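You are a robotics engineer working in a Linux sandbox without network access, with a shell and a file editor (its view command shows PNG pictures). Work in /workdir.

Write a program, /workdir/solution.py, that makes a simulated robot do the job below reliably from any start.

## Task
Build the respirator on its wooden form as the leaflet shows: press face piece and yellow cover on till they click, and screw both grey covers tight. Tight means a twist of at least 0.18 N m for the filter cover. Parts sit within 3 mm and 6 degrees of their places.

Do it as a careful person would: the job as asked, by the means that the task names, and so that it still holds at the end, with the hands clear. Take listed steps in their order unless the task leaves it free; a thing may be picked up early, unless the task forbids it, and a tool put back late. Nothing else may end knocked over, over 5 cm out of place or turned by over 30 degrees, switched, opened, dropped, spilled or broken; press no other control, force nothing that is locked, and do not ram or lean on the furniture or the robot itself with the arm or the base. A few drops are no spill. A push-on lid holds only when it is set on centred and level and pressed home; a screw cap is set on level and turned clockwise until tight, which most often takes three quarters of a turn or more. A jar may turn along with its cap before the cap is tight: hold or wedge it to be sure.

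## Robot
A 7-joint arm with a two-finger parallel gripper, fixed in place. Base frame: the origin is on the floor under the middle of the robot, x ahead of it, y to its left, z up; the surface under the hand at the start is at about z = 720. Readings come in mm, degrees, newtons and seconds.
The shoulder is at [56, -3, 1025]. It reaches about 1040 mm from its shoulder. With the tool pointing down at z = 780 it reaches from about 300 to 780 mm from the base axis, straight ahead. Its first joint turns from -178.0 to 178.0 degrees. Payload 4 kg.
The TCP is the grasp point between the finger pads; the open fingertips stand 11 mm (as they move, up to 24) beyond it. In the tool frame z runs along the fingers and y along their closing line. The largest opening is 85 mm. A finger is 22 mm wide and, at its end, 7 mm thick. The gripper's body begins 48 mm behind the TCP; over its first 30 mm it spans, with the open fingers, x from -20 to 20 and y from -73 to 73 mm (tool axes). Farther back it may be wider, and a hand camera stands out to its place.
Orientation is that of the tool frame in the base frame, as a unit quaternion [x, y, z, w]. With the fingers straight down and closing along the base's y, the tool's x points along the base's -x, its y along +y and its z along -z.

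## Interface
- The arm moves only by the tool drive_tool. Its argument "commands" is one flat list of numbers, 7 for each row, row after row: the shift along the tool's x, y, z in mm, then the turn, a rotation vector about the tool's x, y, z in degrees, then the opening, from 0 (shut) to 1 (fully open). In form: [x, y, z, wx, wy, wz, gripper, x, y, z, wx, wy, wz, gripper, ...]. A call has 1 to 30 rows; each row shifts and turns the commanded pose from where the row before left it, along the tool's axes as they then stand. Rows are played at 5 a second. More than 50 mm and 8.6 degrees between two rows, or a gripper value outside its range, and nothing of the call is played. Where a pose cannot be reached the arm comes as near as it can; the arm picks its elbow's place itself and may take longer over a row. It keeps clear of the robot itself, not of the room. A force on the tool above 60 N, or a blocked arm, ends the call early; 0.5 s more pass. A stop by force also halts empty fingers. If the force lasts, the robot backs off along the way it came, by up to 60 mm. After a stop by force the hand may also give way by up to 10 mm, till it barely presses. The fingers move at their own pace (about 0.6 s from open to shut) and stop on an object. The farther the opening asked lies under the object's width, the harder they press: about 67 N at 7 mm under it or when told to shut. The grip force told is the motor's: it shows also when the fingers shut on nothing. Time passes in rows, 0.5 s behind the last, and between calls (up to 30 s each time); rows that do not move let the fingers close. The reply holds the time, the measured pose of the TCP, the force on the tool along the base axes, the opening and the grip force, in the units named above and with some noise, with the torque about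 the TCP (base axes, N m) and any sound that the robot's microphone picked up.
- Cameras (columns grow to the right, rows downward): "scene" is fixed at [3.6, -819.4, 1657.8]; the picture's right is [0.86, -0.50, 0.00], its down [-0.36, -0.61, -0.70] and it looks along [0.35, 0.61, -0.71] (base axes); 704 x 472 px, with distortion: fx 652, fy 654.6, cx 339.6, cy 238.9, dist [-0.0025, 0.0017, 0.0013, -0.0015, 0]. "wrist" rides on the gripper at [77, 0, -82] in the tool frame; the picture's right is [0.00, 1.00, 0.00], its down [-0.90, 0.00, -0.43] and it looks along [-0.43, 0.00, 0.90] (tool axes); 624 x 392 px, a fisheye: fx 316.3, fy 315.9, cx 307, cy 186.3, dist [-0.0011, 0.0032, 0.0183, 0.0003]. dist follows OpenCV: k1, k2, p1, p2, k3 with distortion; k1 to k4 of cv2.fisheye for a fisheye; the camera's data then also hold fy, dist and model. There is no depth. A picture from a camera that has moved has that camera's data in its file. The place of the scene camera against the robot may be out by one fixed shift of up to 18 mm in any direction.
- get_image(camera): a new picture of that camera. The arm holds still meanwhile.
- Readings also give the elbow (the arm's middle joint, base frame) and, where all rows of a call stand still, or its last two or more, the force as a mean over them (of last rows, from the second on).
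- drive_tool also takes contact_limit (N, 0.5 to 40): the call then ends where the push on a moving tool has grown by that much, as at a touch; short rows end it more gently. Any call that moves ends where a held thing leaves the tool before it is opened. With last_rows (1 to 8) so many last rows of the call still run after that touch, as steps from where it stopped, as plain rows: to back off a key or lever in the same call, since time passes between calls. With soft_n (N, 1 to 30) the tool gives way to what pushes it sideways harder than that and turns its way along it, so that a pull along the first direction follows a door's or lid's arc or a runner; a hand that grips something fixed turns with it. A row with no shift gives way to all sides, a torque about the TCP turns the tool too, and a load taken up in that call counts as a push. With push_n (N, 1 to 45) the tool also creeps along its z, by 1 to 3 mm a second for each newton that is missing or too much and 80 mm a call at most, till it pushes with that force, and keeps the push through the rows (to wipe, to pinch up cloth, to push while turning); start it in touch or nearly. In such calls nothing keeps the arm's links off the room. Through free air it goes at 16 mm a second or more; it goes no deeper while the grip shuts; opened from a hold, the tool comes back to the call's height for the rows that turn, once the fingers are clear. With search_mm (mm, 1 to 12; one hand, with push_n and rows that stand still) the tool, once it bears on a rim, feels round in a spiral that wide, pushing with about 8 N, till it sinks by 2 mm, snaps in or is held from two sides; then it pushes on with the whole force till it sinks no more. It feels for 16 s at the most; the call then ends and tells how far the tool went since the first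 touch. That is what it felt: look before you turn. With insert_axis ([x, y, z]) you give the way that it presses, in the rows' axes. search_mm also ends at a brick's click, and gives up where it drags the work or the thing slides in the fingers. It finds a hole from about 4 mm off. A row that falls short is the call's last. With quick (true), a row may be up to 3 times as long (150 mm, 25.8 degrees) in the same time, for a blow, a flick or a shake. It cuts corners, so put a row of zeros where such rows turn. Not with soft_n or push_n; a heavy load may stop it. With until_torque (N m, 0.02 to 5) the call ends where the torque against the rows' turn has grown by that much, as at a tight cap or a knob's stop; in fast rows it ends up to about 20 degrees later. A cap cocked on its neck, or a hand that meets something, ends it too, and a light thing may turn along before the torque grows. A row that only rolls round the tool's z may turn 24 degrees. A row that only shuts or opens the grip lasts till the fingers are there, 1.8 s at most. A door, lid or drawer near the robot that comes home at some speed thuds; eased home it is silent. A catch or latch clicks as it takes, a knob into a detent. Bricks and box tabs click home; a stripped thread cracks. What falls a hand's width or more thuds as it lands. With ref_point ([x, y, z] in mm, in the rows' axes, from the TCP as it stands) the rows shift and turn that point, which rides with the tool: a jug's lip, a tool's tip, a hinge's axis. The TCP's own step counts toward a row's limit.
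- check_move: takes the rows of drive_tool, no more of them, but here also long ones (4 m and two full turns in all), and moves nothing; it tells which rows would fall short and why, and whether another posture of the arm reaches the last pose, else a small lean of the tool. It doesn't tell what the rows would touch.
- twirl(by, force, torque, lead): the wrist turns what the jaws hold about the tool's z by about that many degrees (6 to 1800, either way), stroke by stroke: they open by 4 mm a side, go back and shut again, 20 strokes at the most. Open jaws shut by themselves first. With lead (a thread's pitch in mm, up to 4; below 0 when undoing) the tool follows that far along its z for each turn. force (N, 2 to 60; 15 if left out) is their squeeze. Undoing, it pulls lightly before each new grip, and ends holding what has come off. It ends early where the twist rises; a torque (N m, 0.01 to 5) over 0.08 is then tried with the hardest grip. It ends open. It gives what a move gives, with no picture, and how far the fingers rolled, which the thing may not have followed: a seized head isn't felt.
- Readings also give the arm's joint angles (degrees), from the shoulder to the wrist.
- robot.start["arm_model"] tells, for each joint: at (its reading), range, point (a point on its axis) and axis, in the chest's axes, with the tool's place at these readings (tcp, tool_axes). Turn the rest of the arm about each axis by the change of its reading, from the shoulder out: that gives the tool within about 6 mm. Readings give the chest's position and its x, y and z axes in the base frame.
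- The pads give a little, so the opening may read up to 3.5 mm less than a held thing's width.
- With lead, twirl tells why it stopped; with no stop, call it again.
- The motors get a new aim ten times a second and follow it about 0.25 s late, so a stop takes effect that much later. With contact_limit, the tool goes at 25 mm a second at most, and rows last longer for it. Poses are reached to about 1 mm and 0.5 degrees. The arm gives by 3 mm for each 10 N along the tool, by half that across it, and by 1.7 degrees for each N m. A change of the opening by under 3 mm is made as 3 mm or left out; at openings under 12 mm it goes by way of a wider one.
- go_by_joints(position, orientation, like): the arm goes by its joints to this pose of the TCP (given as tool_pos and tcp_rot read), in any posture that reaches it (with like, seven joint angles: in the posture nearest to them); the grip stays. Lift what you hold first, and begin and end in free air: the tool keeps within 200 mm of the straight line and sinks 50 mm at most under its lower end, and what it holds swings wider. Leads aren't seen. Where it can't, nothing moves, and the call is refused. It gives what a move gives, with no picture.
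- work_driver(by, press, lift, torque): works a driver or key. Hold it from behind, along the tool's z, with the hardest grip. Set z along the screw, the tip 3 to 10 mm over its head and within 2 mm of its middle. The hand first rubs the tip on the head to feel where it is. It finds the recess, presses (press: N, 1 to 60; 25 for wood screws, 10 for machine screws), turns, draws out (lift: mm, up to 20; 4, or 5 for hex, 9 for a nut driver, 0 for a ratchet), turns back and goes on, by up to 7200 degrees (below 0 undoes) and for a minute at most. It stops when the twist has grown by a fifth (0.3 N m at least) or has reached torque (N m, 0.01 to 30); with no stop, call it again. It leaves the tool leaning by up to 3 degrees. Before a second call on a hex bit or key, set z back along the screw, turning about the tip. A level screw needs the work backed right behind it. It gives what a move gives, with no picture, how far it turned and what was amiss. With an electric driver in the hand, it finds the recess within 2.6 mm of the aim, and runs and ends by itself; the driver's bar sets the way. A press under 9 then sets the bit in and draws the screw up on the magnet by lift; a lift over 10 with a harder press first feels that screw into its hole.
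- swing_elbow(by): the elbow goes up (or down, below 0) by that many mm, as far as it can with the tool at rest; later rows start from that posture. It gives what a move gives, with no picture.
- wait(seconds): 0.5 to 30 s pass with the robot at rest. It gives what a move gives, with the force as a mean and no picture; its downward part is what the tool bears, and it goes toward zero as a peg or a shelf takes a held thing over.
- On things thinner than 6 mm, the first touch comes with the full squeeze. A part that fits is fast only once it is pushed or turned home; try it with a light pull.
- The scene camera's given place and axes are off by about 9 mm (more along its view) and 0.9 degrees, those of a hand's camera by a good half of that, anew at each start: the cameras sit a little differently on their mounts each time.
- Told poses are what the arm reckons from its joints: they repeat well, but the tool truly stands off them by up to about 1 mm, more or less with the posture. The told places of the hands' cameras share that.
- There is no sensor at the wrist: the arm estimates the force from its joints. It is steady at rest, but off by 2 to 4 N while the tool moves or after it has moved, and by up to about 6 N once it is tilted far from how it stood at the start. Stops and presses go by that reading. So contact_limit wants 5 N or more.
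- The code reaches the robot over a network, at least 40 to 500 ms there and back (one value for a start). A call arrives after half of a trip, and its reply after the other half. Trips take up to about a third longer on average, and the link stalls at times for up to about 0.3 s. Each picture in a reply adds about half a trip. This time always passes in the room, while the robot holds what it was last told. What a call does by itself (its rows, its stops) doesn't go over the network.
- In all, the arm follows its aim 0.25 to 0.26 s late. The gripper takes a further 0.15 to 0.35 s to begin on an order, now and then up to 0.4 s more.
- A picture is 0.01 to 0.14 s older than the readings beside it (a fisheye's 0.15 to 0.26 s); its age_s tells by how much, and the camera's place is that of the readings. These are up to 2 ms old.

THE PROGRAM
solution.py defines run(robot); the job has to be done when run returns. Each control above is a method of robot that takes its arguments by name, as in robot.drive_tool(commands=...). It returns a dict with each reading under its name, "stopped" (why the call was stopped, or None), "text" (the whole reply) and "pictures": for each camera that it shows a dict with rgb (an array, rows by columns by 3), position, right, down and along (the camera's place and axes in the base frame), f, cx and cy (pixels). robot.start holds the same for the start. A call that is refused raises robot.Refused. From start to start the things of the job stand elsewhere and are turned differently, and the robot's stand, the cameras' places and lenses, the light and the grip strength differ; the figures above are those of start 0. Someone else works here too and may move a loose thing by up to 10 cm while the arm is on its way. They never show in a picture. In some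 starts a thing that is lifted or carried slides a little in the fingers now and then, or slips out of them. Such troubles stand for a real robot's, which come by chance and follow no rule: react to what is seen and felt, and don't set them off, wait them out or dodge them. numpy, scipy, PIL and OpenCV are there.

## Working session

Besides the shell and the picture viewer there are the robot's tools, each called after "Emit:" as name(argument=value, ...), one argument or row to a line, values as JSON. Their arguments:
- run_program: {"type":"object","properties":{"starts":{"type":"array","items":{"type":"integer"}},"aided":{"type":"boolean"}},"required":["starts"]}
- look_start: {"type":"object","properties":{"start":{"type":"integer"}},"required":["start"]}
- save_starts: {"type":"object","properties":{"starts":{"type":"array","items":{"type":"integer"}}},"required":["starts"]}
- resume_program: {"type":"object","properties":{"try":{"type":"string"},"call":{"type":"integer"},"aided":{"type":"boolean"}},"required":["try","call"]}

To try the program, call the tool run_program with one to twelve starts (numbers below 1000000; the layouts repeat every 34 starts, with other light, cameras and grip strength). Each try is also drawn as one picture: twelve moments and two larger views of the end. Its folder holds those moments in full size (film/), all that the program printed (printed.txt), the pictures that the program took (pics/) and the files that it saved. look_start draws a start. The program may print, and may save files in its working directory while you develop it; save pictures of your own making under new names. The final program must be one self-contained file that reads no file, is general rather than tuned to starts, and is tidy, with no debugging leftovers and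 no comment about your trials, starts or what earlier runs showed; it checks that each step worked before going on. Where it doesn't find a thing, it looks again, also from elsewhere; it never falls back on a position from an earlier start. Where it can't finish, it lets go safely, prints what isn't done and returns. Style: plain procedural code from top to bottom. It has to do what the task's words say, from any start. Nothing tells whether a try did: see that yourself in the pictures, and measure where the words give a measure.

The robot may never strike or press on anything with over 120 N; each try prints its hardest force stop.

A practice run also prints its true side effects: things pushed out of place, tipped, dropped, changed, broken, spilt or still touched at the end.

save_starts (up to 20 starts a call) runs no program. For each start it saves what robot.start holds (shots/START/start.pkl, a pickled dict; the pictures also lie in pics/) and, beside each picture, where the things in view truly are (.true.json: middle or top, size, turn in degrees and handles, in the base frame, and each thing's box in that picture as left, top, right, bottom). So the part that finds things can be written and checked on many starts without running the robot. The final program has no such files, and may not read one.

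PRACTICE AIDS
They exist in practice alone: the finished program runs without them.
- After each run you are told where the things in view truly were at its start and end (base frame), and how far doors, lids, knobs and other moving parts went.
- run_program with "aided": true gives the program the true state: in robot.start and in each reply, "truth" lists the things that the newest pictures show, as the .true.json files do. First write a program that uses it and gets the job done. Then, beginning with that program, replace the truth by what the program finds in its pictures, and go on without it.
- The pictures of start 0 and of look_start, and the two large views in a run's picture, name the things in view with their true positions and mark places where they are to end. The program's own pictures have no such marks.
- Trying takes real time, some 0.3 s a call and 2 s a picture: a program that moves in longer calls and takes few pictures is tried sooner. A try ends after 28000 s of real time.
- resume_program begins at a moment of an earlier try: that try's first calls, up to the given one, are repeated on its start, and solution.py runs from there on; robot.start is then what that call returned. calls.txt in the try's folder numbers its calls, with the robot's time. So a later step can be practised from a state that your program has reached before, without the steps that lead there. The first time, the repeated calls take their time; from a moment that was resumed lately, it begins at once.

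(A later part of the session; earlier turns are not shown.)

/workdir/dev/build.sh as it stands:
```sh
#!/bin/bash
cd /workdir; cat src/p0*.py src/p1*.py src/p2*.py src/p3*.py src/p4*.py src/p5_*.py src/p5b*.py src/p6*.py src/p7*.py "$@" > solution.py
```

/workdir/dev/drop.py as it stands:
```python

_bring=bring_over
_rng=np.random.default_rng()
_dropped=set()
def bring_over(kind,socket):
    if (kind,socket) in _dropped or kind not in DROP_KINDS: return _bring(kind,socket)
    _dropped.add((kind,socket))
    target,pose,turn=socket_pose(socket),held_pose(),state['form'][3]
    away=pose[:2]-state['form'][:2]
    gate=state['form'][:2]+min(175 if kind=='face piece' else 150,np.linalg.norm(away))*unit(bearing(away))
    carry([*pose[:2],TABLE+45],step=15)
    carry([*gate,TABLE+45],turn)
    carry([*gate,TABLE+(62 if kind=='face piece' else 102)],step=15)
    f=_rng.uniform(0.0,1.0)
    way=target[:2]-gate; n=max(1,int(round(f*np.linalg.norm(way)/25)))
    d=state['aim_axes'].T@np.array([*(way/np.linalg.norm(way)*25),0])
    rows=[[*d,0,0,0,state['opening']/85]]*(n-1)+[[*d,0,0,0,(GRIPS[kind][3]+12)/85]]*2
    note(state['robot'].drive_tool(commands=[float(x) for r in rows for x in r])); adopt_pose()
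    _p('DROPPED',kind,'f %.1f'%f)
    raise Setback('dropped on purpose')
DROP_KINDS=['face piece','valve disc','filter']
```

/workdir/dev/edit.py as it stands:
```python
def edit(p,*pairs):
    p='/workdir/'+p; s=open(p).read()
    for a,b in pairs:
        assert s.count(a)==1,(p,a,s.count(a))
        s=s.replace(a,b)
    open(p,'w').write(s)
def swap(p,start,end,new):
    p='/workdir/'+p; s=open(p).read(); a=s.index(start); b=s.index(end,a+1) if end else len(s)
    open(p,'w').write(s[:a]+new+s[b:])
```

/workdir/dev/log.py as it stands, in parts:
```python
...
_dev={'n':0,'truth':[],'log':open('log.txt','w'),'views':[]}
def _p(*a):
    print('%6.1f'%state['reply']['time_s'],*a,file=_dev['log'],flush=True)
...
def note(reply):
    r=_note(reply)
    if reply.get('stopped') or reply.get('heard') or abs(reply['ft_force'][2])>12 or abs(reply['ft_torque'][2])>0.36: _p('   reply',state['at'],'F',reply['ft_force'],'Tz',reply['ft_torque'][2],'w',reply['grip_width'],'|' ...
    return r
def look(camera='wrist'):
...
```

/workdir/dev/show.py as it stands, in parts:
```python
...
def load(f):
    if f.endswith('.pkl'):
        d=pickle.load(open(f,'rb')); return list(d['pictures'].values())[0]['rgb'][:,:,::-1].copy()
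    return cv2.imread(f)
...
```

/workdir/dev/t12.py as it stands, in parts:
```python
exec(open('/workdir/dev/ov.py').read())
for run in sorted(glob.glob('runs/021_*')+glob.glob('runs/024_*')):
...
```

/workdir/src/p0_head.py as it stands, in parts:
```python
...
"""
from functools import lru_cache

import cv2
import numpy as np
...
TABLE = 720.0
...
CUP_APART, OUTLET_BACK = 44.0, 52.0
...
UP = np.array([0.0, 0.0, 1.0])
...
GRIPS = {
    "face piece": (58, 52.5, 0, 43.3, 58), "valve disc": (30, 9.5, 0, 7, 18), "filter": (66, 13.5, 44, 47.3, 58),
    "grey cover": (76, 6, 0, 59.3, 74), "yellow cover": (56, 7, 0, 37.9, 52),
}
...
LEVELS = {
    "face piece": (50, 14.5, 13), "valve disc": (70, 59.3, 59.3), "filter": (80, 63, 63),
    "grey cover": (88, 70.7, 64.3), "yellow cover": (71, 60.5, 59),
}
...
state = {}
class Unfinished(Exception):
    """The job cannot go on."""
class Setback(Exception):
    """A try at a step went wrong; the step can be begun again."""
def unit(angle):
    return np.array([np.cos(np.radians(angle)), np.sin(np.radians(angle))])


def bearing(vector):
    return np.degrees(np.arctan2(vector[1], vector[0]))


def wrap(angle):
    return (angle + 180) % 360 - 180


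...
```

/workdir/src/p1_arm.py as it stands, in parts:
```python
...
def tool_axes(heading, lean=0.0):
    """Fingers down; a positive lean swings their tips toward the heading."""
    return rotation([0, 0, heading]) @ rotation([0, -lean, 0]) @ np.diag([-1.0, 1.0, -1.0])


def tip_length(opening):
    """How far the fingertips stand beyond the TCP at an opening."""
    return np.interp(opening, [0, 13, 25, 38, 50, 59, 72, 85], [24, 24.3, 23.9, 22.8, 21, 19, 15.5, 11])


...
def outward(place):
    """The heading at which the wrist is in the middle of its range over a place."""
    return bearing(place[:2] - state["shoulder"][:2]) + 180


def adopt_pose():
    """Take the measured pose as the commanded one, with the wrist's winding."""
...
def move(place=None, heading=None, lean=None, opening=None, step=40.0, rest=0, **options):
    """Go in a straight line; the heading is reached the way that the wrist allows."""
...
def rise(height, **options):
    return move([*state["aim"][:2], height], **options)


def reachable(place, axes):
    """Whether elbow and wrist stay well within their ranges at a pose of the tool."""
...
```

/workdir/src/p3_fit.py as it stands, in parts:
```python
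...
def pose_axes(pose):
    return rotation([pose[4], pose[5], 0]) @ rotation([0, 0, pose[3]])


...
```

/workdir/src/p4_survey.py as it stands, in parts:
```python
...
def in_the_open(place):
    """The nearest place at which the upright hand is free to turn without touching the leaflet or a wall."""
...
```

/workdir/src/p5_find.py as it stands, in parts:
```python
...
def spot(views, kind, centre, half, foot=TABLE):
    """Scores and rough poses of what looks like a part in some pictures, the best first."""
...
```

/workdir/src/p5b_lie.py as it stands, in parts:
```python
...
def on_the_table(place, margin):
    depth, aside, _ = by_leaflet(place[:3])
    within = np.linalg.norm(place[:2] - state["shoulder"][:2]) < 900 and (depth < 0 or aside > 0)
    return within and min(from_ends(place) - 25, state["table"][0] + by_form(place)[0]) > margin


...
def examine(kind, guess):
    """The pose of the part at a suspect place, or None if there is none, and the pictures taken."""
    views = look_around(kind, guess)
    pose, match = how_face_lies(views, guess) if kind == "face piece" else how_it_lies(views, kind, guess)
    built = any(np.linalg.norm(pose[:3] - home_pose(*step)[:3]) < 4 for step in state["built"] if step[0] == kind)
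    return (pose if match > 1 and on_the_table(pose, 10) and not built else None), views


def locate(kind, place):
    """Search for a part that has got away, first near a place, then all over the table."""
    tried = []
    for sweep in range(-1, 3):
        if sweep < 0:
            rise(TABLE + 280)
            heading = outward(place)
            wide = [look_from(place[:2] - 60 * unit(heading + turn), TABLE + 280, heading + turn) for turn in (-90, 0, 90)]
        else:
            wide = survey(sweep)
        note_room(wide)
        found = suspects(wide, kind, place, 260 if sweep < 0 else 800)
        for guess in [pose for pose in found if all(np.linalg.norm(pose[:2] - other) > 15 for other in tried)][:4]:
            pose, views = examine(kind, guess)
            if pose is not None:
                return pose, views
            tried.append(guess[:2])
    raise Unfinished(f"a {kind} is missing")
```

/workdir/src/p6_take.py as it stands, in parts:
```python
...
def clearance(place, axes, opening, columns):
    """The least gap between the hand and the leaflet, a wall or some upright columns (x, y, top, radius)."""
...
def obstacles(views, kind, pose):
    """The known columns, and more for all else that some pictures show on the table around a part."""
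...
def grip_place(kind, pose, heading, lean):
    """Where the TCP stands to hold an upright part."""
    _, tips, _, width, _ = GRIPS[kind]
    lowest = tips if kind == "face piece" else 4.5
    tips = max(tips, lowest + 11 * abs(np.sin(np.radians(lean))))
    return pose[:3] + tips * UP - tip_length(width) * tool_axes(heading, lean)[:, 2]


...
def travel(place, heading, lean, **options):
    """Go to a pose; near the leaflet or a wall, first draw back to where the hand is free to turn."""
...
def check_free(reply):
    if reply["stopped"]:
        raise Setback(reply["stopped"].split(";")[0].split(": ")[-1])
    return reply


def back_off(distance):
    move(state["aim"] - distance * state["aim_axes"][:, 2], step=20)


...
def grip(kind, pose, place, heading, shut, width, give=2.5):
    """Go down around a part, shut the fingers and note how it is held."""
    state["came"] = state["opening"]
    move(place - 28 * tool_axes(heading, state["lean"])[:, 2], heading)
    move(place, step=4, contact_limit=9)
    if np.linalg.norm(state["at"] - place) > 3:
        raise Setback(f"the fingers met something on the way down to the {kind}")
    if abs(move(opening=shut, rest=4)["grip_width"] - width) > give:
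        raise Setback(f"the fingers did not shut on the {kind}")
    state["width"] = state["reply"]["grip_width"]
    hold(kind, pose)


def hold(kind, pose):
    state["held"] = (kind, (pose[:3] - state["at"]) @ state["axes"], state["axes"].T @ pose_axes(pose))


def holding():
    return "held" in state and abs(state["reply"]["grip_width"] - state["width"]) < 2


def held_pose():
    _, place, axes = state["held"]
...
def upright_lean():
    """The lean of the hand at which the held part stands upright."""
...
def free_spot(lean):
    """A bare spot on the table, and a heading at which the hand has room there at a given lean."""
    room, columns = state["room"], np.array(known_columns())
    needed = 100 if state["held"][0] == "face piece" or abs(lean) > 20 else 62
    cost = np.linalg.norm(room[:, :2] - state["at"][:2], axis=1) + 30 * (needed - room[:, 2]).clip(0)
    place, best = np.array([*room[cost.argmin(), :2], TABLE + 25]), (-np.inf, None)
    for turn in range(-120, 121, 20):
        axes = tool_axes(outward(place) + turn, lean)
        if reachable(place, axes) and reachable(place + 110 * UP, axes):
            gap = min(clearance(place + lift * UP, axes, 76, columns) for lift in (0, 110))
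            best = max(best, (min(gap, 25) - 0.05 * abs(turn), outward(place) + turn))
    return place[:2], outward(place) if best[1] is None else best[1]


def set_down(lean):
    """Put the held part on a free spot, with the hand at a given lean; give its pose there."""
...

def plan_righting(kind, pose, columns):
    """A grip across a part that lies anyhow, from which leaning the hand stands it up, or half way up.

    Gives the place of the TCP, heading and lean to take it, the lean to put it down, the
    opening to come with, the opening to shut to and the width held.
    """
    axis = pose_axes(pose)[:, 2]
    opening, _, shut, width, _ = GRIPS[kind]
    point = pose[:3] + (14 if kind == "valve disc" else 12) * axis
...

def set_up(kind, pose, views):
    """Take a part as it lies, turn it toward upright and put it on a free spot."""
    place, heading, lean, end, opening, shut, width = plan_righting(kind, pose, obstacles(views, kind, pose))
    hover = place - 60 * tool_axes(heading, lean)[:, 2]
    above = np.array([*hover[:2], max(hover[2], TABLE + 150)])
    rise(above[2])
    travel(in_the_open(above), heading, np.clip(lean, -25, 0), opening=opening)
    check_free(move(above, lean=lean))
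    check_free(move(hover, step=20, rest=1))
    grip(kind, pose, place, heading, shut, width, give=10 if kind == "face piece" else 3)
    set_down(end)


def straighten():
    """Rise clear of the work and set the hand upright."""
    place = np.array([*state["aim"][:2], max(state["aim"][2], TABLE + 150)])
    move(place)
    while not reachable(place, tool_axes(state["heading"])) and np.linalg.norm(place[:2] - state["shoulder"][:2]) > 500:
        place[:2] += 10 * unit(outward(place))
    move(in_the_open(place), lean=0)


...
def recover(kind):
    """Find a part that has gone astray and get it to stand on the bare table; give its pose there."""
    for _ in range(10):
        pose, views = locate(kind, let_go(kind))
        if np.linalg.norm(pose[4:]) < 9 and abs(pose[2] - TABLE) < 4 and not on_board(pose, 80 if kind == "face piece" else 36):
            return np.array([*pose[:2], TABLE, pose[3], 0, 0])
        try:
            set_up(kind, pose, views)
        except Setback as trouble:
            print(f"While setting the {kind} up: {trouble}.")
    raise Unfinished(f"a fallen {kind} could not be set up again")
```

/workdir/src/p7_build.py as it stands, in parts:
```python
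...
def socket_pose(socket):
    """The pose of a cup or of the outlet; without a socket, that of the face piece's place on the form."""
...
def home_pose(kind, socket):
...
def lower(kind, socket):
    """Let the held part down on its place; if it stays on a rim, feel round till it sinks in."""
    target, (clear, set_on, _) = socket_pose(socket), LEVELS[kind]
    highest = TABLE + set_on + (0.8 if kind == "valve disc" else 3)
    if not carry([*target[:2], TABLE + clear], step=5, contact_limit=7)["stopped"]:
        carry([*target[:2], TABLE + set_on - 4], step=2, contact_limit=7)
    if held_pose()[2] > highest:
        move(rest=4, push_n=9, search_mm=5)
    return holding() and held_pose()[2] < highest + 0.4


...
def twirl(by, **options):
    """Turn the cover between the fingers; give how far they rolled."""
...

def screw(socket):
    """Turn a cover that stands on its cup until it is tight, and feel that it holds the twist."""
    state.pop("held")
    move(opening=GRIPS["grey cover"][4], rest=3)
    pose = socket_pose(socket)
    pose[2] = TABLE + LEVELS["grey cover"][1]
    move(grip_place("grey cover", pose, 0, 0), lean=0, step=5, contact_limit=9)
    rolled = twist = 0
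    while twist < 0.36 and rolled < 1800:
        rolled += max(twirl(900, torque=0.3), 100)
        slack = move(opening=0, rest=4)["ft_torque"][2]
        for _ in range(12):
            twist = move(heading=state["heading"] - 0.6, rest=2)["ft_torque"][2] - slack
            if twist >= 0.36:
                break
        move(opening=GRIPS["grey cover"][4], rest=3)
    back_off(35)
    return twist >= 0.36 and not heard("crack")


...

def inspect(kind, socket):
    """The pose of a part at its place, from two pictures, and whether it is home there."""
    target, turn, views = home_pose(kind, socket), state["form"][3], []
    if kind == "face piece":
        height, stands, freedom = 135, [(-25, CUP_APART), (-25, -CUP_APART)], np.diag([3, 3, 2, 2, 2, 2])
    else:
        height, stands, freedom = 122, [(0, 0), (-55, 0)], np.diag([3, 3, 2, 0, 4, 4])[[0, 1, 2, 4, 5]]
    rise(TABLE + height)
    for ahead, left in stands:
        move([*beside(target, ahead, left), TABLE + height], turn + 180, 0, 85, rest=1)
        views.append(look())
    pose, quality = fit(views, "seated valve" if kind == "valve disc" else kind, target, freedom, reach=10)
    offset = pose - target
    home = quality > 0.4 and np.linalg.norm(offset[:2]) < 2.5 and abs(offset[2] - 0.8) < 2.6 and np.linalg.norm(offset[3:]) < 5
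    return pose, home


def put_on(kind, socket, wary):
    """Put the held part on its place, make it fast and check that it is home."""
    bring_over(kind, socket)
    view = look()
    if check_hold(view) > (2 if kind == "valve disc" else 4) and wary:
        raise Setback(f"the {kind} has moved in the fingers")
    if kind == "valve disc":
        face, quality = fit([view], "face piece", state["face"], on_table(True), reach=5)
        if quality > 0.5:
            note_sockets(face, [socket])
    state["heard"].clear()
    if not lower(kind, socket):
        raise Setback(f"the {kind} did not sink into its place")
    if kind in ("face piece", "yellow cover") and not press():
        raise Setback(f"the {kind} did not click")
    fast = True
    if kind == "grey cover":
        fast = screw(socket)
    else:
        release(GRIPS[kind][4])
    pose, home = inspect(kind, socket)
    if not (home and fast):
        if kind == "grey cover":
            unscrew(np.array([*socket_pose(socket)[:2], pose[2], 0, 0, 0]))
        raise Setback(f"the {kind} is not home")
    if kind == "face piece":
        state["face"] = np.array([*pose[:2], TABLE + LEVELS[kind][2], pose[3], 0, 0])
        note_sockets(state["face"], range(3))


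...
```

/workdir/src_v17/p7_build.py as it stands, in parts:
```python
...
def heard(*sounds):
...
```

```bash
cd /workdir && cat > /tmp/e.py <<'EOF'
import sys; sys.path.insert(0,'/workdir/dev')
from edit import *
swap('src/p6_take.py','def plan_righting(','def straighten(','''def holds(kind, pose):
    """The ways to grip a part that lies anyhow.

    Each has a name, the point gripped, how far the fingertips may go beyond that point, the
    opening to come with, the opening to shut to and the width held.
    """
    axis = pose_axes(pose)[:, 2]
    opening, _, shut, width, _ = GRIPS[kind]
    if kind == "face piece":
        cups = pose[:3] + np.array([[0, CUP_APART, 55], [0, -CUP_APART, 55]]) @ pose_axes(pose).T
        return [("along", cups[cups[:, 2].argmax()], (6, 3), 68, 0, 48)]
    if kind != "valve disc":
        return [("across", pose[:3] + 12 * axis, (6, 3, 0, -3), opening, shut, width)]
    if axis[2] > 0.64:
        return [("along", pose[:3] + 14 * axis, (6, 3), opening, shut, width)]
    rim = pose[:3] + axis + 9.5 * (UP - axis[2] * axis) / np.linalg.norm([*axis[:2], 1e-6])
    return [("across", pose[:3] + axis, (6, 3), 34, 0, 20)] + (axis[2] > -0.8) * [("pinch", rim, (3,), 18, 0, 1)]


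def plan_turning(kind, axis, heading, lean):
    """The lean at which to put down a part taken at a given one, and how far that leaves it from upright."""
    tilts = [bearing([top[2], top[:2] @ unit(heading)]) for top in ([axis, -axis] if kind == "filter" else [axis])]
    rests = (0, -118, 118) if kind == "valve disc" else (0, -90, 90, -180, 180)
    return min((10 * (rest != 0) + 8 * (abs(rest) > 90) + 0.3 * abs(tilt - rest - (end - lean)), end)
               for tilt in tilts for rest in rests for end in [np.clip(lean + tilt - rest, -55, 40)])


def plan_righting(kind, pose, columns, tried):
    """A grip on a part that lies anyhow, from which leaning the hand stands it up, or that gets it into the open.

    Gives the place of the TCP, heading and lean to take it, the lean to put it down, the
    opening to come with, the opening to shut to and the width held. Grips that were tried count less.
    """
    axis, best = pose_axes(pose)[:, 2], (-np.inf, None)
    for (way, point, depths, *sizes), turn, lean in product(holds(kind, pose), range(0, 360, 10), range(-55, 41, 5)):
        heading, reach = bearing(axis) + turn, tip_length(sizes[2])
        axes, wound = tool_axes(heading, lean), abs(wrap(heading - outward(point)))
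        if way == "pinch":
            cost, end = 20 + 60 * abs(unit(turn)[0]) + 0.2 * abs(lean), 0
        else:
            cost, end = plan_turning(kind, axis, heading, lean)
            cost += 60 * abs(axes[:, 1] @ axis) + (way == "along") * abs(lean + bearing([axis[2], axis[:2] @ unit(heading)]))
        cost += 0.02 * wound + 20 * (wound > 160) + 0.04 * max(abs(lean), abs(end))
        for beyond in depths if 6 - cost > best[0] else ():
            place = point + (beyond - reach) * axes[:, 2]
            lowest = point[2] + beyond * axes[2, 2] - 11 * abs(axes[2, 0])
            if lowest > TABLE + 1.5 and reachable(place, axes) and reachable(place + 110 * UP, axes):
                gap = min(clearance(place - back * axes[:, 2], axes, sizes[0], columns) for back in (0, 25, 60))
                again = sum(np.linalg.norm(place - old) < 6 and abs(wrap(heading - was)) < 15 for old, was in tried)
                score = min(gap, 6) + 3 * min(gap - 1, 0) - cost - 0.8 * (depths[0] - beyond) - 12 * again
                if score > best[0]:
                    best = (score, (place, heading, lean, end, *sizes))
    if best[1] is None:
        raise Unfinished(f"the {kind} is out of reach")
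    return best[1]


def set_up(kind, pose, views, tried):
    """Take a part as it lies, turn it toward upright and put it on a free spot."""
    place, heading, lean, end, opening, shut, width = plan_righting(kind, pose, obstacles(views, kind, pose), tried)
    tried.append((place, heading))
    hover = place - 60 * tool_axes(heading, lean)[:, 2]
    above = np.array([*hover[:2], max(hover[2], TABLE + 150)])
    rise(above[2])
    travel(in_the_open(above), heading, np.clip(lean, -25, 0), opening=opening)
    check_free(move(above, lean=lean))
    check_free(move(hover, step=20, rest=1))
    grip(kind, pose, place, heading, shut, width, give=10 if kind == "face piece" else 3)
    set_down(end)


''')
edit('src/p6_take.py',
('''    for _ in range(10):
        pose, views = locate(''','''    tried = []
    for _ in range(10):
        pose, views = locate('''),
('set_up(kind, pose, views)\n','set_up(kind, pose, views, tried)\n'),
('''    state["came"] = state["opening"]
''','''    state.update(came=state["opening"], give=give)
'''),
('''state["width"]) < 2
''','''state["width"]) < state["give"]
'''),
('''    needed = 100 if state["held"][0] == "face piece" or abs(lean) > 20 else 62
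''','''    plain = state["held"][0] != "face piece" and abs(lean) <= 20 and abs(lean - upright_lean()) < 20
    needed = 62 if plain else 100
'''))
edit('src/p0_head.py',('from functools import lru_cache\n','from functools import lru_cache\nfrom itertools import product\n'))
edit('src/p5b_lie.py',
('''    built = any(np.linalg.norm(pose[:3] - home_pose(*step)[:3]) < 4 for step in state["built"] if step[0] == kind)
    return (pose if match > 1 and on_the_table(pose, 10) and not built else None), views
''','''    known = any(np.linalg.norm(pose[:3] - home_pose(*step)[:3]) < 4 for step in state["built"] if step[0] == kind)
    known |= any(np.linalg.norm(pose[:2] - other[:2]) < 10 for other in state["parts"][kind])
    return (pose if match > 1 and on_the_table(pose, 10) and not known else None), views
'''))
EOF
python3 /tmp/e.py; cat > dev/res.py <<'EOF'

import glob
def run(robot):
    state.clear()
    state.update(robot=robot, heard=[],opening=85)
    note(robot.start)
    src,n,kind=open('/workdir/dev/res.txt').read().strip().split(',')
    state.update({k:v for k,v in pickle.load(open('/workdir/runs/%s/v%03d.pkl'%(src,int(n)),'rb'))['st'].items() if v is not None})
    state.pop('held',None)
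    adopt_pose()
    try: print(recover(kind))
    except Exception: traceback.print_exc()
EOF
echo "027_start18,39,valve disc" > dev/res.txt; dev/build.sh dev/log.py dev/res.py; awk '$2>230 && $2<233' runs/027_start17/calls.txt;  awk '$2>380 && $2<383' runs/027_start19/calls.txt; dev/L runs/027_start16/log.txt 200 | grep -A22 -m1 "width grey"
```

```text
121 231.5 s drive_tool
122 231.8 s get_image
204 381.5 s drive_tool
205 381.8 s get_image
 892.6 width grey cover 59.2 67.9
 898.8 check_hold [{}] -> 0.53
 902.7 lower [grey cover,0] -> True
 907.9 reply [ 518.1 -105.4 820.4] F [-0.3, -1.6, 0.7] Tz 0.04 w 47.2 | shut on nothing | None ['fingers rolled: 0.0']
 907.9 twirl [900] -> 0.00
 992.1 twirl [900] -> 900.00
1072.0 twirl [900] -> 750.00
1164.9 twirl [900] -> 900.00
1183.7 screw [0] -> False
1188.0 inspect [grey cover,0] -> [[ 509.5 -108.8 778.1 0.1 -1.7 3.4],False]
1188.0 placed truth [305.0, -32.0, 732.0] 180 [720.0, 744.0]
1213.4 reply [ 512.3 -105.6 803.4] F [-2.1, 1.5, 2.3] Tz 0.14 w 67.6 | too hard, or the strokes slip, at about 1.76 N m | None ['fingers rolled: -17.0']
1213.4 twirl [-1100] -> 17.00
1215.5 unscrew [[ 512.1 -106.7 778.1 0. 0. 0. ]] -> None
1244.4 EXAMINE grey cover 132 guess [ 497.3 -155.7 736. ] got None truth None
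1260.3 EXAMINE grey cover 135 guess [322.3 -38.2 736. ] got (([305.3, -32.2, 733. ]), 'tilt 180') truth ([305.0, -32.0, 732.0], 180)
1260.3 plan_righting [grey cover,[305.3 -32.2 744. 0. 0. 180. ],arr] -> [[315.4 -34. 744.2],170.00,40,-50.00,76,0,59.30]
1271.7 reply [353.6 -40.1 870.1] F [-2.3, -0.8, 0.4] Tz -0.37 w 76.0 | | None []
1278.5 width grey cover 58.8 67.6
1281.0 reply [315.8 -34.1 865.2] F [-1.8, -1.2, 1.4] Tz -0.46 w 58.8 | | None []
1294.3 set_down [-50.00] -> [416.7 30.2 720. 56.1 0. 0. ]
1325.7 EXAMINE grey cover 141 guess [ 353.1 -248.7 736. ] got None truth None
1341.0 EXAMINE grey cover 144 guess [403.1 43.8 736. ] got (([419.7, 40.9, 750. ]), 'tilt 90') truth ([421.0, 41.0, 750.0], 90)
```

Emit:
resume_program(
  try="027_start18",
  call=156,
  aided=true,
)

```text
start 18: the program ran to its end; ended at 325 s after 18 calls; force stops 0; side effects: none; picture: runs/030_start18/film.png
truly, at the start (base frame, mm): valve disc middle [628.0, 7.0, 729.0], turned 148.0 degrees; valve disc middle [358.0, -230.0, 729.0], turned -94.0 degrees; valve disc middle [543.0, 39.0, 729.0], turned 110.0 degrees; pleated filter middle [556.0, -422.0, 731.0], turned -164.0 degrees; pleated filter middle [652.0, -432.0, 731.0], turned 39.0 degrees; respirator face piece middle [415.0, 27.0, 751.0], turned 109.0 degrees; filter cover middle [620.0, -274.0, 732.0], turned -72.0 degrees; filter cover middle [642.0, -135.0, 732.0], turned -4.0 degrees; outlet cover middle [408.0, -354.0, 731.0], turned 96.0 degrees; respirator leaflet middle [816.0, -65.0, 853.0], turned -92.0 degrees
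truly, at the end (base frame, mm): valve disc middle [628.0, 7.0, 729.0], turned 148.0 degrees; valve disc middle [415.0, -167.0, 728.0], turned 37.0 degrees; valve disc middle [543.0, 39.0, 729.0], turned 110.0 degrees; pleated filter middle [556.0, -422.0, 731.0], turned -164.0 degrees; pleated filter middle [652.0, -432.0, 731.0], turned 39.0 degrees; respirator face piece middle [509.0, -150.0, 764.0], turned -90.0 degrees; filter cover middle [620.0, -274.0, 732.0], turned -72.0 degrees; filter cover middle [642.0, -135.0, 732.0], turned -4.0 degrees; outlet cover middle [408.0, -354.0, 731.0], turned 96.0 degrees; glove pack middle [460.0, -530.0, 739.0], turned -1.0 degrees; respirator leaflet middle [816.0, -65.0, 853.0], turned -92.0 degrees
Traceback (most recent call last):
  File "solution.py", line 1511, in run
    try: print(recover(kind))
               ~~~~~~~^^^^^^
  File "solution.py", line 1440, in g
    try: r=f(*a,**k)
           ~^^^^^^^^
  File "solution.py", line 1224, in recover
    set_up(kind, pose, views, tried)
    ~~~~~~^^^^^^^^^^^^^^^^^^^^^^^^^^
  File "solution.py", line 1179, in set_up
    place, heading, lean, end, opening, shut, width = plan_righting(kind, pose, obstacles(views, kind, pose), tried)
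                                                      ~~~~~~~~~~~~~^^^^^^^^^^^^^^^^^^^^^^^^^^^^^^^^^^^^^^^^^^^^^^^^^
  File "solution.py", line 1440, in g
    try: r=f(*a,**k)
           ~^^^^^^^^
  File "solution.py", line 1154, in plan_righting
    for (way, point, depths, *sizes), turn, lean in product(holds(kind, pose), range(0, 360, 10), range(-55, 41, 5)):
                                                            ~~~~~^^^^^^^^^^^^
  File "solution.py", line 1136, in holds
    return [("across", pose[:3] + axis, (6, 3), 34, 0, 20)] + (axis[2] > -0.8) * [("pinch", rim, (3,), 18, 0, 1)]
                                                              ~~~~~~~~~~~~~~~~~^~~~~~~~~~~~~~~~~~~~~~~~~~~~~~~~~~
TypeError: can't multiply sequence by non-int of type 'numpy.bool'
```

```bash
cd /workdir && grep -n -A14 "892.6" runs/027_start16/log.txt | cut -c1-260; awk '$2>885 && $2<1000' runs/027_start16/calls.txt | head -24; ls runs/027_start16/film; grep -n "fit filter\|inspect \[filter\|placed truth" runs/027_start16/log.txt | cut -c1-200 | tail -32 | head -20
```

```text
239: 892.6 grip [grey cover,[ 609.7 -290.3 720. 0. 0. 0. ],[ 609.7 -290.3 744.9],152.17,0,59.30] -> None
240: 892.6    width grey cover 59.2 67.9
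241- 898.8    held truth [512.0, -106.0, 833.0] 0 [821.0, 845.0] believed [ 512.1 -106.5  821.6   27.5    0.1   -0.1]
242- 898.8    fit grey cover view [126] d [ 1.  -0.3  1.1  0.   0.  -0.1] q 0.72
243- 898.8 check_hold [{}] -> 0.53
244- 902.7    reply [ 513.6 -105.7  818.3] F [-0.7, 0.6, 0.2] Tz 0.08 w 59.2 | in row 10: the force on the tool changed by as much as was asked | None []
245- 902.7 lower [grey cover,0] -> True
246- 907.9    reply [ 518.1 -105.4  820.4] F [-0.3, -1.6, 0.7] Tz 0.04 w 47.2 |  shut on nothing | None ['fingers rolled: 0.0']
247- 907.9 twirl [900] -> 0.00
248- 992.1 twirl [900] -> 900.00
249-1072.0 twirl [900] -> 750.00
250-1164.9 twirl [900] -> 900.00
251-1183.7 screw [0] -> False
252-1188.0    fit grey cover view [127, 128] d [-2.6 -2.1 -6.2  0.  -1.7  3.4] q 0.19
253-1188.0 inspect [grey cover,0] -> [[ 509.5 -108.8 778.1 0.1 -1.7 3.4],False]
254-1188.0    placed truth [305.0, -32.0, 732.0] 180 [720.0, 744.0]
567 885.4 s drive_tool
568 885.4 s get_image
569 886.5 s drive_tool
570 887.6 s drive_tool
571 887.7 s get_image
572 888.5 s drive_tool
573 890.5 s drive_tool
574 892.6 s drive_tool
575 893.8 s drive_tool
576 895.3 s drive_tool
577 896.7 s drive_tool
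578 898.8 s drive_tool
579 898.9 s get_image
580 900.1 s drive_tool
581 902.7 s drive_tool
582 904.5 s drive_tool
583 905.2 s drive_tool
584 907.9 s twirl
585 909.4 s drive_tool
586 910.6 s drive_tool
587 911.7 s drive_tool
588 912.9 s drive_tool
589 914.0 s drive_tool
590 915.2 s drive_tool
00_0s.png
01_50s.png
02_88s.png
03_150s.png
04_238s.png
05_368s.png
06_514s.png
07_704s.png
08_870s.png
09_1165s.png
10_1361s.png
11_1647s.png
46: 214.6    placed truth [509.0, -150.0, 764.0] 0 [733.0, 795.0]
76: 294.3    placed truth [512.0, -106.0, 788.0] 0 [779.0, 797.0]
115: 439.9    placed truth [511.0, -194.0, 788.0] 0 [779.0, 797.0]
166: 657.6    placed truth [460.0, -150.0, 788.0] 0 [779.0, 797.0]
189: 726.6    fit filter view [102] d [ 1.2 -0.6  1.1  0.  -0.  -0.3] q 0.96
193: 738.0    fit filter view [103, 104] d [ 0.7 -0.4  1.   0.  -0.5  0.5] q 0.92
194: 738.0 inspect [filter,0] -> [[ 512.8 -107.1 784. 0.1 -0.5 0.5],True]
195: 738.0    placed truth [512.0, -106.0, 794.0] 0 [783.0, 805.0]
226: 868.6    fit filter view [121] d [ 1.6  0.8  1.5  0.  -0.  -0.3] q 0.96
230: 879.3    fit filter view [122, 123] d [ 0.3 -0.2  0.7  0.   0.9  0.6] q 0.91
231: 879.3 inspect [filter,1] -> [[ 512.7 -194.1 783.7 0.4 0.9 0.6],True]
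232: 879.3    placed truth [512.0, -194.0, 794.0] 0 [783.0, 805.0]
254:1188.0    placed truth [305.0, -32.0, 732.0] 180 [720.0, 744.0]
304:1507.4    placed truth [512.0, -106.0, 796.0] 0 [784.0, 808.0]
323:1606.4    placed truth [512.0, -194.0, 796.0] 0 [784.0, 808.0]
341:1643.7    placed truth [460.0, -150.0, 790.0] 0 [779.0, 801.0]
```

```bash
cd /workdir && python3 - <<'EOF'
import sys; sys.path.insert(0,'/workdir/dev')
from edit import *
edit('src/p6_take.py',('''    return [("across", pose[:3] + axis, (6, 3), 34, 0, 20)] + (axis[2] > -0.8) * [("pinch", rim, (3,), 18, 0, 1)]
''','''    edge = ("across", pose[:3] + axis, (6, 3), 34, 0, 20)
    return [edge, ("pinch", rim, (3,), 18, 0, 1)] if axis[2] > -0.8 else [edge]
'''))
EOF
cat > dev/res2.py <<'EOF'

def run(robot):
    state.clear()
    state.update(robot=robot, heard=[],opening=85)
    note(robot.start); print(robot.start['text'])
    state.update({k:v for k,v in pickle.load(open('/workdir/runs/027_start16/v126.pkl','rb'))['st'].items() if v is not None})
    state.pop('held',None)
    def T(): look(); return [(t['centre'],t['tilt']) for t in _dev['truth'] if 'filter cover' in t['name']]
    print(T())
    adopt_pose()
    reply = note(state["robot"].twirl(by=900, force=25, lead=3, torque=0.3)); print(reply['text'])
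    print(T())
EOF
dev/build.sh dev/log.py dev/res2.py
```

```text
(no output)
```

Emit:
resume_program(
  try="027_start16",
  call=583,
  aided=true,
)

```text
start 16: the program ran to its end; ended at 964 s after 3 calls; force stops 0; side effects: none; picture: runs/031_start16/film.png
truly, at the start (base frame, mm): valve disc middle [427.0, -36.0, 729.0], turned 166.0 degrees; valve disc middle [644.0, -188.0, 729.0], turned -37.0 degrees; valve disc middle [519.0, -301.0, 729.0], turned -39.0 degrees; pleated filter middle [361.0, -192.0, 731.0], turned 141.0 degrees; pleated filter middle [406.0, -424.0, 731.0], turned -116.0 degrees; respirator face piece middle [470.0, 116.0, 751.0], turned 60.0 degrees; filter cover middle [610.0, -290.0, 732.0], turned 115.0 degrees; filter cover middle [335.0, -293.0, 732.0], turned -119.0 degrees; outlet cover middle [435.0, -339.0, 731.0], turned 53.0 degrees; glove pack middle [460.0, -530.0, 739.0], turned -1.0 degrees
truly, at the end (base frame, mm): valve disc middle [511.0, -194.0, 788.0], turned -76.0 degrees; valve disc middle [460.0, -150.0, 788.0], turned -10.0 degrees; pleated filter middle [512.0, -106.0, 794.0], turned -165.0 degrees; pleated filter middle [456.0, -283.0, 731.0], turned -23.0 degrees; respirator face piece middle [509.0, -150.0, 764.0], turned -90.0 degrees; filter cover middle [512.0, -106.0, 796.0], turned 106.0 degrees; filter cover middle [335.0, -293.0, 732.0], turned -119.0 degrees; outlet cover middle [435.0, -339.0, 731.0], turned 53.0 degrees; respirator leaflet middle [799.0, -70.0, 853.0], turned -91.0 degrees; glove pack middle [460.0, -530.0, 739.0], turned -1.0 degrees
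time_s: 905.2
tool_pos: [512.2, -106.7, 816.7]
tcp_rot: [1.0, 0.001, -0.001, -0.001]
ft_force: [-1.9, 1.3, 1.4]
ft_torque: [-0.21, -0.41, 0.14]
grip_width: 74.8
finger_force: 0.1
joint angles: [-6.7, 37.4, 10.3, 101.0, -9.3, 42.7, 21.9]
elbow: [314.1, -35.1, 1359.2]
joints allow a turn about the tool's z of: [240.0, -220.0]
chest position: [-0.0, 0.1, 1024.9]
chest axes: [[1.0, 0.0, 0.0], [0.0, 1.0, 0.0], [0.0, 0.0, 1.0]]
[([512.0, -106.0, 802.0], 0), ([335.0, -293.0, 732.0], 0)]
time_s: 964.4
tool_pos: [511.9, -105.6, 810.6]
tcp_rot: [-0.247, 0.969, 0.0, 0.003]
ft_force: [-1.8, 0.7, 2.2]
mean force: [-1.74, 0.88, 2.18]
ft_torque: [-0.22, -0.32, 0.13]
grip_width: 72.9
finger_force: 0.1
joint angles: [13.9, 43.4, 43.0, 102.7, -38.5, 49.3, -104.0]
elbow: [345.2, 63.0, 1327.0]
chest position: [-0.0, 0.1, 1024.9]
chest axes: [[1.0, 0.0, 0.0], [0.0, 1.0, 0.0], [0.0, 0.0, 1.0]]
fingers rolled: 721.0
strokes: 6
stopped: the twist at the wrist rose to the torque asked for
[([512.0, -106.0, 796.0], 0), ([335.0, -293.0, 732.0], 0)]
```

```bash
cd /workdir && grep -h -B1 "lower \[grey" runs/02[1-7]*/log.txt | grep reply | awk '{print $3,$4,$5,$6,$7,$8,$9,$10}' | cut -c1-70 | head -40; python3 - <<'EOF'
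import sys; sys.path.insert(0,'/workdir/dev')
from edit import *
swap('src/p7_build.py','def screw(','def inspect(','''def feel_cover():
    """Shut the fingers, and tell whether a grey cover is between them."""
    return abs(move(opening=0, rest=4)["grip_width"] - GRIPS["grey cover"][3]) < 2.5


def screw(socket):
    """Turn a cover that stands on its cup until it is tight, and feel that it holds the twist."""
    state.pop("held")
    move(opening=GRIPS["grey cover"][4], rest=3)
    pose = socket_pose(socket)
    pose[2] = TABLE + LEVELS["grey cover"][1]
    move(grip_place("grey cover", pose, 0, 0), lean=0, step=5, contact_limit=9)
    rolled = twist = 0
    while twist < 0.36 and rolled < 1800:
        rolled += max(twirl(900, torque=0.3), 100)
        if not feel_cover():
            raise Setback("the grey cover has come off its cup")
        slack = state["reply"]["ft_torque"][2]
        for _ in range(12):
            twist = move(heading=state["heading"] - 0.6, rest=2)["ft_torque"][2] - slack
            if twist >= 0.36:
                break
        move(opening=GRIPS["grey cover"][4], rest=3)
    back_off(35)
    return twist >= 0.36 and not heard("crack")


def unscrew(socket, foot):
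    """Take a cover, with its foot at about a given height, off its cup again."""
    pose = home_pose("grey cover", socket)
    pose[2] = np.clip(foot, pose[2], pose[2] + 12)
    place = grip_place("grey cover", pose, 0, 0)
    travel(place + 40 * UP, state["heading"], 0, opening=GRIPS["grey cover"][0])
    move(place, step=4, contact_limit=9)
    if feel_cover():
        twirl(-1100)
    if feel_cover():
        state["width"] = state["reply"]["grip_width"]
        hold("grey cover", np.array([*(state["at"] + pose[:3] - place), 0, 0, 0]))


''')
edit('src/p7_build.py',("unscrew(np.array([*socket_pose(socket)[:2], pose[2], 0, 0, 0]))","unscrew(socket, pose[2])"))
EOF
dev/build.sh dev/log.py dev/res.py
```

```text
[512.3 -56.8 815.2] F [0.0, 0.3, 0.7] Tz
[ 512.2 -144.6 815.2] F [-1.3, 0.4, 0.4]
[472.6 322.3 815.7] F [0.1, 1.3, 1.2] Tz
[535. 259.9 815.4] F [0.5, 1.2, 1.2] Tz
[506.7 357.3 815.7] F [0.9, 1.1, 0.1] Tz
[569.5 295.8 815.2] F [-0.5, 0.9, 1.8] Tz
[471.4 392.8 815.9] F [-0.1, 3.5, 1.5] Tz
[533.7 331. 815.5] F [-1.7, 0.5, -0.4] Tz
[436.9 428.4 815.5] F [0.2, 1.1, -0.7] Tz
[498.3 365.3 815.7] F [1.9, 0.1, 0.7] Tz
[533.6 400.8 816. ] F [-1.5, -0.1, 2.7]
[507.7 287.4 815.7] F [-0.8, 0.6, 1.5] Tz
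[569.1 224.2 814.9] F [-2.0, 0.1, 1.7] Tz
[472.3 322.2 815.6] F [0.4, 0.4, 2.0] Tz
[534.8 260.5 815.6] F [0.0, 1.8, 1.7] Tz
[512.1 -56.3 815.6] F [-0.9, 0.5, 0.0] Tz
[ 512.2 -144.4 815.2] F [-0.6, -0.1, 0.6]
[401.7 393.2 815.9] F [-1.1, -3.9, 3.9] Tz
[463.9 330.6 815. ] F [-1.7, -3.2, 2.2]
[ 513.6 -105.7 818.3] F [-0.7, 0.6, 0.2]
[ 511.9 -105.7 816. ] F [-0.7, -0.9,
```

Emit:
resume_program(
  try="027_start18",
  call=156,
  aided=true,
)

```text
start 18: the program ran to its end; ended at 521 s after 119 calls; force stops 0; side effects: none; picture: runs/032_start18/film.png
truly, at the start (base frame, mm): valve disc middle [628.0, 7.0, 729.0], turned 148.0 degrees; valve disc middle [358.0, -230.0, 729.0], turned -94.0 degrees; valve disc middle [543.0, 39.0, 729.0], turned 110.0 degrees; pleated filter middle [556.0, -422.0, 731.0], turned -164.0 degrees; pleated filter middle [652.0, -432.0, 731.0], turned 39.0 degrees; respirator face piece middle [415.0, 27.0, 751.0], turned 109.0 degrees; filter cover middle [620.0, -274.0, 732.0], turned -72.0 degrees; filter cover middle [642.0, -135.0, 732.0], turned -4.0 degrees; outlet cover middle [408.0, -354.0, 731.0], turned 96.0 degrees; respirator leaflet middle [816.0, -65.0, 853.0], turned -92.0 degrees
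truly, at the end (base frame, mm): valve disc middle [628.0, 7.0, 729.0], turned 148.0 degrees; valve disc middle [406.0, 36.0, 729.0], turned -33.0 degrees; valve disc middle [543.0, 39.0, 729.0], turned 110.0 degrees; pleated filter middle [556.0, -422.0, 731.0], turned -164.0 degrees; pleated filter middle [652.0, -432.0, 731.0], turned 39.0 degrees; respirator face piece middle [509.0, -150.0, 764.0], turned -90.0 degrees; filter cover middle [620.0, -274.0, 732.0], turned -72.0 degrees; filter cover middle [642.0, -135.0, 732.0], turned -4.0 degrees; outlet cover middle [408.0, -354.0, 731.0], turned 96.0 degrees; respirator leaflet middle [816.0, -65.0, 853.0], turned -92.0 degrees
While setting the valve disc up: the held thing left the tool.
[405.9  36.3 720.    0.    0.    0. ]
```

```bash
cd /workdir && dev/L runs/032_start18/log.txt 200 | sed -E 's/,arr,.*\] -> / -> /'; echo "027_start17,33,valve disc" > dev/res.txt
```

```text
 325.5 EXAMINE valve disc 3 guess [611.5 -9.8 748. ] got None truth ([628.0, 7.0, 729.0], 0)
 340.0 EXAMINE valve disc 6 guess [ 414. -162.3 712. ] got (([ 415.6, -167.6, 729.1]), 'tilt 112') truth ([415.0, -167.0, 728.0], 118)
 340.0 plan_righting [valve disc,[ 412.7 -159.8 732.5 0. 104.8 39.7] -> [[ 414.3 -164. 762. ],200.75,0,0,18,0,1]
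 354.5 width valve disc 2.4 43.9
 369.1 set_down [0] -> [398.1 38.5 720. -16.3 0. 0. ]
 399.5 EXAMINE valve disc 12 guess [396.4 25.2 724. ] got (([397.9, 20.9, 728.4]), 'tilt 121') truth ([398.0, 22.0, 728.0], 118)
 399.5 plan_righting [valve disc,[397. 28.6 733. 0. 120. 13.8] -> [[398.7 14.3 748.7],96.56,40,-55.00,34,0,20]
 414.5 width valve disc 19.9 49.9
 420.1 reply [398.4 27.3 864.4] F [-2.0, -0.8, 0.0] Tz 0.03 w 0.0 | in row 3: the held thing left the tool | thud []
 420.1 set_down [-55.00] RAISES Setback('the held thing left the tool')
 450.9 EXAMINE valve disc 18 guess [373.2 152.8 724. ] got (([373.1, 156.2, 728.7]), 'tilt 117') truth ([374.0, 156.0, 728.0], 118)
 450.9 plan_righting [valve disc,[ 373.3 148.3 732.8 0. -117.4 -2.6] -> [[373.1 158.2 748. ],271.26,30,-55.00,34,0,20]
 469.2 width valve disc 19.9 49.6
 486.3 set_down [-55.00] -> [408.4 39.9 720. -24.2 0. 0. ]
 520.2 EXAMINE valve disc 24 guess [405.9 35.3 724. ] got (([405.9, 36.3, 730. ]), 'tilt 0') truth ([406.0, 36.0, 729.0], 0)
 520.2 recover [valve disc] -> [405.9 36.3 720. 0. 0. 0. ]
```

Emit:
resume_program(
  try="027_start17",
  call=122,
  aided=true,
)

```text
start 17: the program ran to its end; ended at 474 s after 120 calls; force stops 0; side effects: none; picture: runs/033_start17/film.png
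truly, at the start (base frame, mm): valve disc middle [427.0, 228.0, 729.0], turned 76.0 degrees; valve disc middle [401.0, 577.0, 729.0], turned -7.0 degrees; valve disc middle [416.0, 309.0, 729.0], turned 174.0 degrees; pleated filter middle [622.0, 177.0, 731.0], turned -133.0 degrees; pleated filter middle [579.0, 112.0, 731.0], turned 74.0 degrees; respirator face piece middle [286.0, 495.0, 751.0], turned 16.0 degrees; filter cover middle [527.0, 544.0, 732.0], turned 165.0 degrees; filter cover middle [729.0, 216.0, 732.0], turned -107.0 degrees; outlet cover middle [493.0, 128.0, 731.0], turned 152.0 degrees; glove pack middle [806.0, 57.0, 739.0], turned 44.0 degrees; thermometer box middle [877.0, -14.0, 740.0], turned 46.0 degrees
truly, at the end (base frame, mm): valve disc middle [427.0, 228.0, 729.0], turned 76.0 degrees; valve disc middle [401.0, 577.0, 729.0], turned -7.0 degrees; valve disc middle [355.0, 447.0, 729.0], turned -5.0 degrees; pleated filter middle [622.0, 177.0, 731.0], turned -133.0 degrees; pleated filter middle [579.0, 112.0, 731.0], turned 74.0 degrees; respirator face piece middle [572.0, 360.0, 764.0], turned -45.0 degrees; filter cover middle [527.0, 544.0, 732.0], turned 165.0 degrees; filter cover middle [729.0, 216.0, 732.0], turned -107.0 degrees; outlet cover middle [493.0, 128.0, 731.0], turned 152.0 degrees; respirator leaflet middle [797.0, 542.0, 853.0], turned -50.0 degrees
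While setting the valve disc up: the held thing left the tool.
While setting the valve disc up: the held thing left the tool.
[354.5 447.  720.    0.    0.    0. ]
```

```bash
cd /workdir && dev/L runs/033_start17/log.txt 200 | sed -E 's/,arr,.*\] -> / -> /'; echo "027_start19,49,valve disc" > dev/res.txt
```

```text
 261.0 EXAMINE valve disc 3 guess [548.8 402.3 784. ] got (([549.8, 404.9, 791.4]), 'tilt 108') truth ([551.0, 404.0, 789.0], 106)
 261.0 plan_righting [valve disc,[542.6 400.2 794.2 0. -58.6 90.8] -> [[545.9 402.4 824. ],302.86,0,0,18,0,1]
 278.9 width valve disc 2.4 44.7
 283.0 reply [405.1 463.7 865.8] F [1.4, 0.9, 1.4] Tz 0.03 w 0.0 | in row 9: the held thing left the tool | thud []
 283.0 set_down [0] RAISES Setback('the held thing left the tool')
 289.5 reply [385.1 443. 864.9] F [1.3, -0.7, 2.2] Tz 0.59 w 0.0 | | None []
 291.2 reply [385.5 443.1 788.8] F [0.1, 0.0, 3.3] Tz 0.41 w 0.0 | | None []
 297.7 reply [385.7 444. 742.8] F [-0.7, -1.4, 4.2] Tz 0.45 w 18.0 | | None []
 298.9 set_down [-55.00] -> [398.1 465.4 720. 1.5 0. 0. ]
 333.5 EXAMINE valve disc 9 guess [383. 480.3 712. ] got (([384.4, 477.6, 728.6]), 'tilt 119') truth ([385.0, 477.0, 728.0], 118)
 333.5 plan_righting [valve disc,[378.3 482.5 733. 0. 74.3 93.2] -> [[386. 476.3 748.1],141.42,30,-55.00,34,0,20]
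 346.2 reply [385.9 475.9 747.9] F [2.8, 0.0, 2.7] Tz 0.37 w 33.7 | | None []
 348.7 width valve disc 20.0 50.3
 350.8 reply [386.9 476.6 850.9] F [2.4, 0.3, -0.1] Tz 0.3 w 0.0 | in row 8: the held thing left the tool | None []
 350.8 set_down [-55.00] RAISES Setback('the held thing left the tool')
 385.7 EXAMINE valve disc 15 guess [424.4 249.2 748. ] got None truth ([427.0, 228.0, 729.0], 0)
 402.0 EXAMINE valve disc 18 guess [309.4 544.2 712. ] got (([313.5, 541.3, 728.3]), 'tilt 122') truth ([315.0, 541.0, 728.0], 118)
 402.0 plan_righting [valve disc,[307.9 546.5 733.1 0. 83.8 88.9] -> [[321.1 534.1 744.7],-43.31,-55,40.00,34,0,20]
 419.4 width valve disc 20.0 50.6
 436.4 reply [353.6 459.1 745.7] F [2.5, 1.3, 3.8] Tz -0.42 w 34.1 | | None []
 437.9 reply [351. 481. 772.4] F [2.8, 2.6, 0.7] Tz -0.47 w 34.1 | | None []
 437.9 set_down [40.00] -> [353.5 445.9 720. -40.1 0. 0. ]
 440.5 reply [349.1 483.5 829.7] F [1.8, 1.4, 0.4] Tz -0.42 w 34.1 | | None []
 473.6 EXAMINE valve disc 24 guess [353.5 446. 712. ] got (([354.5, 447. , 730. ]), 'tilt 0') truth ([355.0, 447.0, 729.0], 0)
 473.6 recover [valve disc] -> [354.5 447. 720. 0. 0. 0. ]
```

Emit:
resume_program(
  try="027_start19",
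  call=205,
  aided=true,
)

```text
start 19: the program ran to its end; ended at 533 s after 82 calls; force stops 0; side effects: none; picture: runs/034_start19/film.png
truly, at the start (base frame, mm): valve disc middle [206.0, 605.0, 729.0], turned 129.0 degrees; valve disc middle [655.0, 479.0, 729.0], turned -117.0 degrees; valve disc middle [588.0, 520.0, 729.0], turned -153.0 degrees; pleated filter middle [452.0, 261.0, 731.0], turned 120.0 degrees; pleated filter middle [374.0, 284.0, 731.0], turned -134.0 degrees; respirator face piece middle [373.0, 535.0, 751.0], turned -161.0 degrees; filter cover middle [573.0, 130.0, 732.0], turned 82.0 degrees; filter cover middle [692.0, 162.0, 732.0], turned 102.0 degrees; outlet cover middle [677.0, 322.0, 731.0], turned 170.0 degrees
truly, at the end (base frame, mm): valve disc middle [655.0, 479.0, 729.0], turned -117.0 degrees; valve disc middle [582.0, 231.0, 729.0], turned -15.0 degrees; pleated filter middle [452.0, 261.0, 731.0], turned 120.0 degrees; pleated filter middle [374.0, 284.0, 731.0], turned -134.0 degrees; respirator face piece middle [536.0, 395.0, 764.0], turned -45.0 degrees; filter cover middle [573.0, 130.0, 732.0], turned 82.0 degrees; filter cover middle [692.0, 162.0, 732.0], turned 102.0 degrees; outlet cover middle [677.0, 322.0, 731.0], turned 170.0 degrees; glove pack middle [771.0, 92.0, 739.0], turned 44.0 degrees; thermometer box middle [841.0, 21.0, 740.0], turned 46.0 degrees; respirator leaflet middle [774.0, 577.0, 853.0], turned -39.0 degrees
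[583.  231.6 720.    0.    0.    0. ]
```

```bash
cd /workdir && dev/L runs/034_start19/log.txt 200 | sed -E 's/,arr,.*\] -> / -> /'; python3 - <<'EOF'
import sys; sys.path.insert(0,'/workdir/dev')
from edit import *
edit('src/p6_take.py',
('''    state.update(came=state["opening"], give=give)
''','''    state.update(came=state["opening"], width=width, give=give)
'''),
('''    if abs(move(opening=shut, rest=4)["grip_width"] - width) > give:
        raise Setback(f"the fingers did not shut on the {kind}")
    state["width"] = state["reply"]["grip_width"]
    hold(kind, pose)
''','''    move(opening=shut, rest=4)
    hold(kind, pose)
    if not holding():
        raise Setback(f"the fingers did not shut on the {kind}")
    state["width"] = state["reply"]["grip_width"]
'''),
('''    return "held" in state and abs(state["reply"]["grip_width"] - state["width"]) < state["give"]
''','''    width = state["reply"]["grip_width"]
    return "held" in state and width > 1 and abs(width - state["width"]) < state["give"]
'''),
('(3,), 18, 0, 1)','(3,), 18, 0, 2.4)'))
edit('src/p7_build.py',
('''    highest = TABLE + set_on + (0.8 if kind == "valve disc" else 3)
''','''    sunk, highest = TABLE + set_on + np.array([0.8, 1.2] if kind == "valve disc" else [2, 3.4])
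'''),
('held_pose()[2] > highest:','held_pose()[2] > sunk:'),
('held_pose()[2] < highest + 0.4','held_pose()[2] < highest'))
edit('dev/log.py',("""    return r
def look(""","""    if 'force on the tool changed' in (reply.get('stopped') or '') and 'held' in state: _p('   touch',state['held'][0],'%.1f'%(held_pose()[2]-TABLE-LEVELS[state['held'][0]][1]))
    return r
def look("""))
EOF
sed -i "s/^DROP_KINDS=.*/DROP_KINDS=['valve disc']/" dev/drop.py; dev/build.sh dev/log.py dev/drop.py
```

```text
 411.2 EXAMINE valve disc 3 guess [575.6 375.1 784. ] got (([571.7, 372.8, 789.6]), 'tilt 132') truth ([572.0, 372.0, 788.0], 132)
 411.2 plan_righting [valve disc,[ 576.9 376.9 795.7 0. 80.5 -104.9] -> [[571.3 372.6 823.1],127.52,0,0,18,0,1]
 424.1 width valve disc 0.0 46.4
 439.3 set_down [0] -> [356.1 511.2 720. 111.4 0. 0. ]
 440.5 reply [361.9 507.9 825.4] F [0.0, 2.6, 3.1] Tz -0.37 w 18.1 | | None []
 470.6 EXAMINE valve disc 9 guess [567.4 367.9 784. ] got (([568.9, 367.6, 791. ]), 'tilt 7') truth ([569.0, 366.0, 790.0], 9)
 470.6 plan_righting [valve disc,[568. 368.1 782. 0. 3.6 5.6] -> [[570.9 366.3 817. ],147.54,5,-1.62,30,0,7]
 483.8 width valve disc 6.5 61.1
 499.2 set_down [-1.62] -> [582.3 231.2 720. 116.7 0. 0. ]
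 532.5 EXAMINE valve disc 15 guess [582. 232.6 712. ] got (([583. , 231.6, 730. ]), 'tilt 0') truth ([582.0, 231.0, 729.0], 0)
 532.5 recover [valve disc] -> [583. 231.6 720. 0. 0. 0. ]
```

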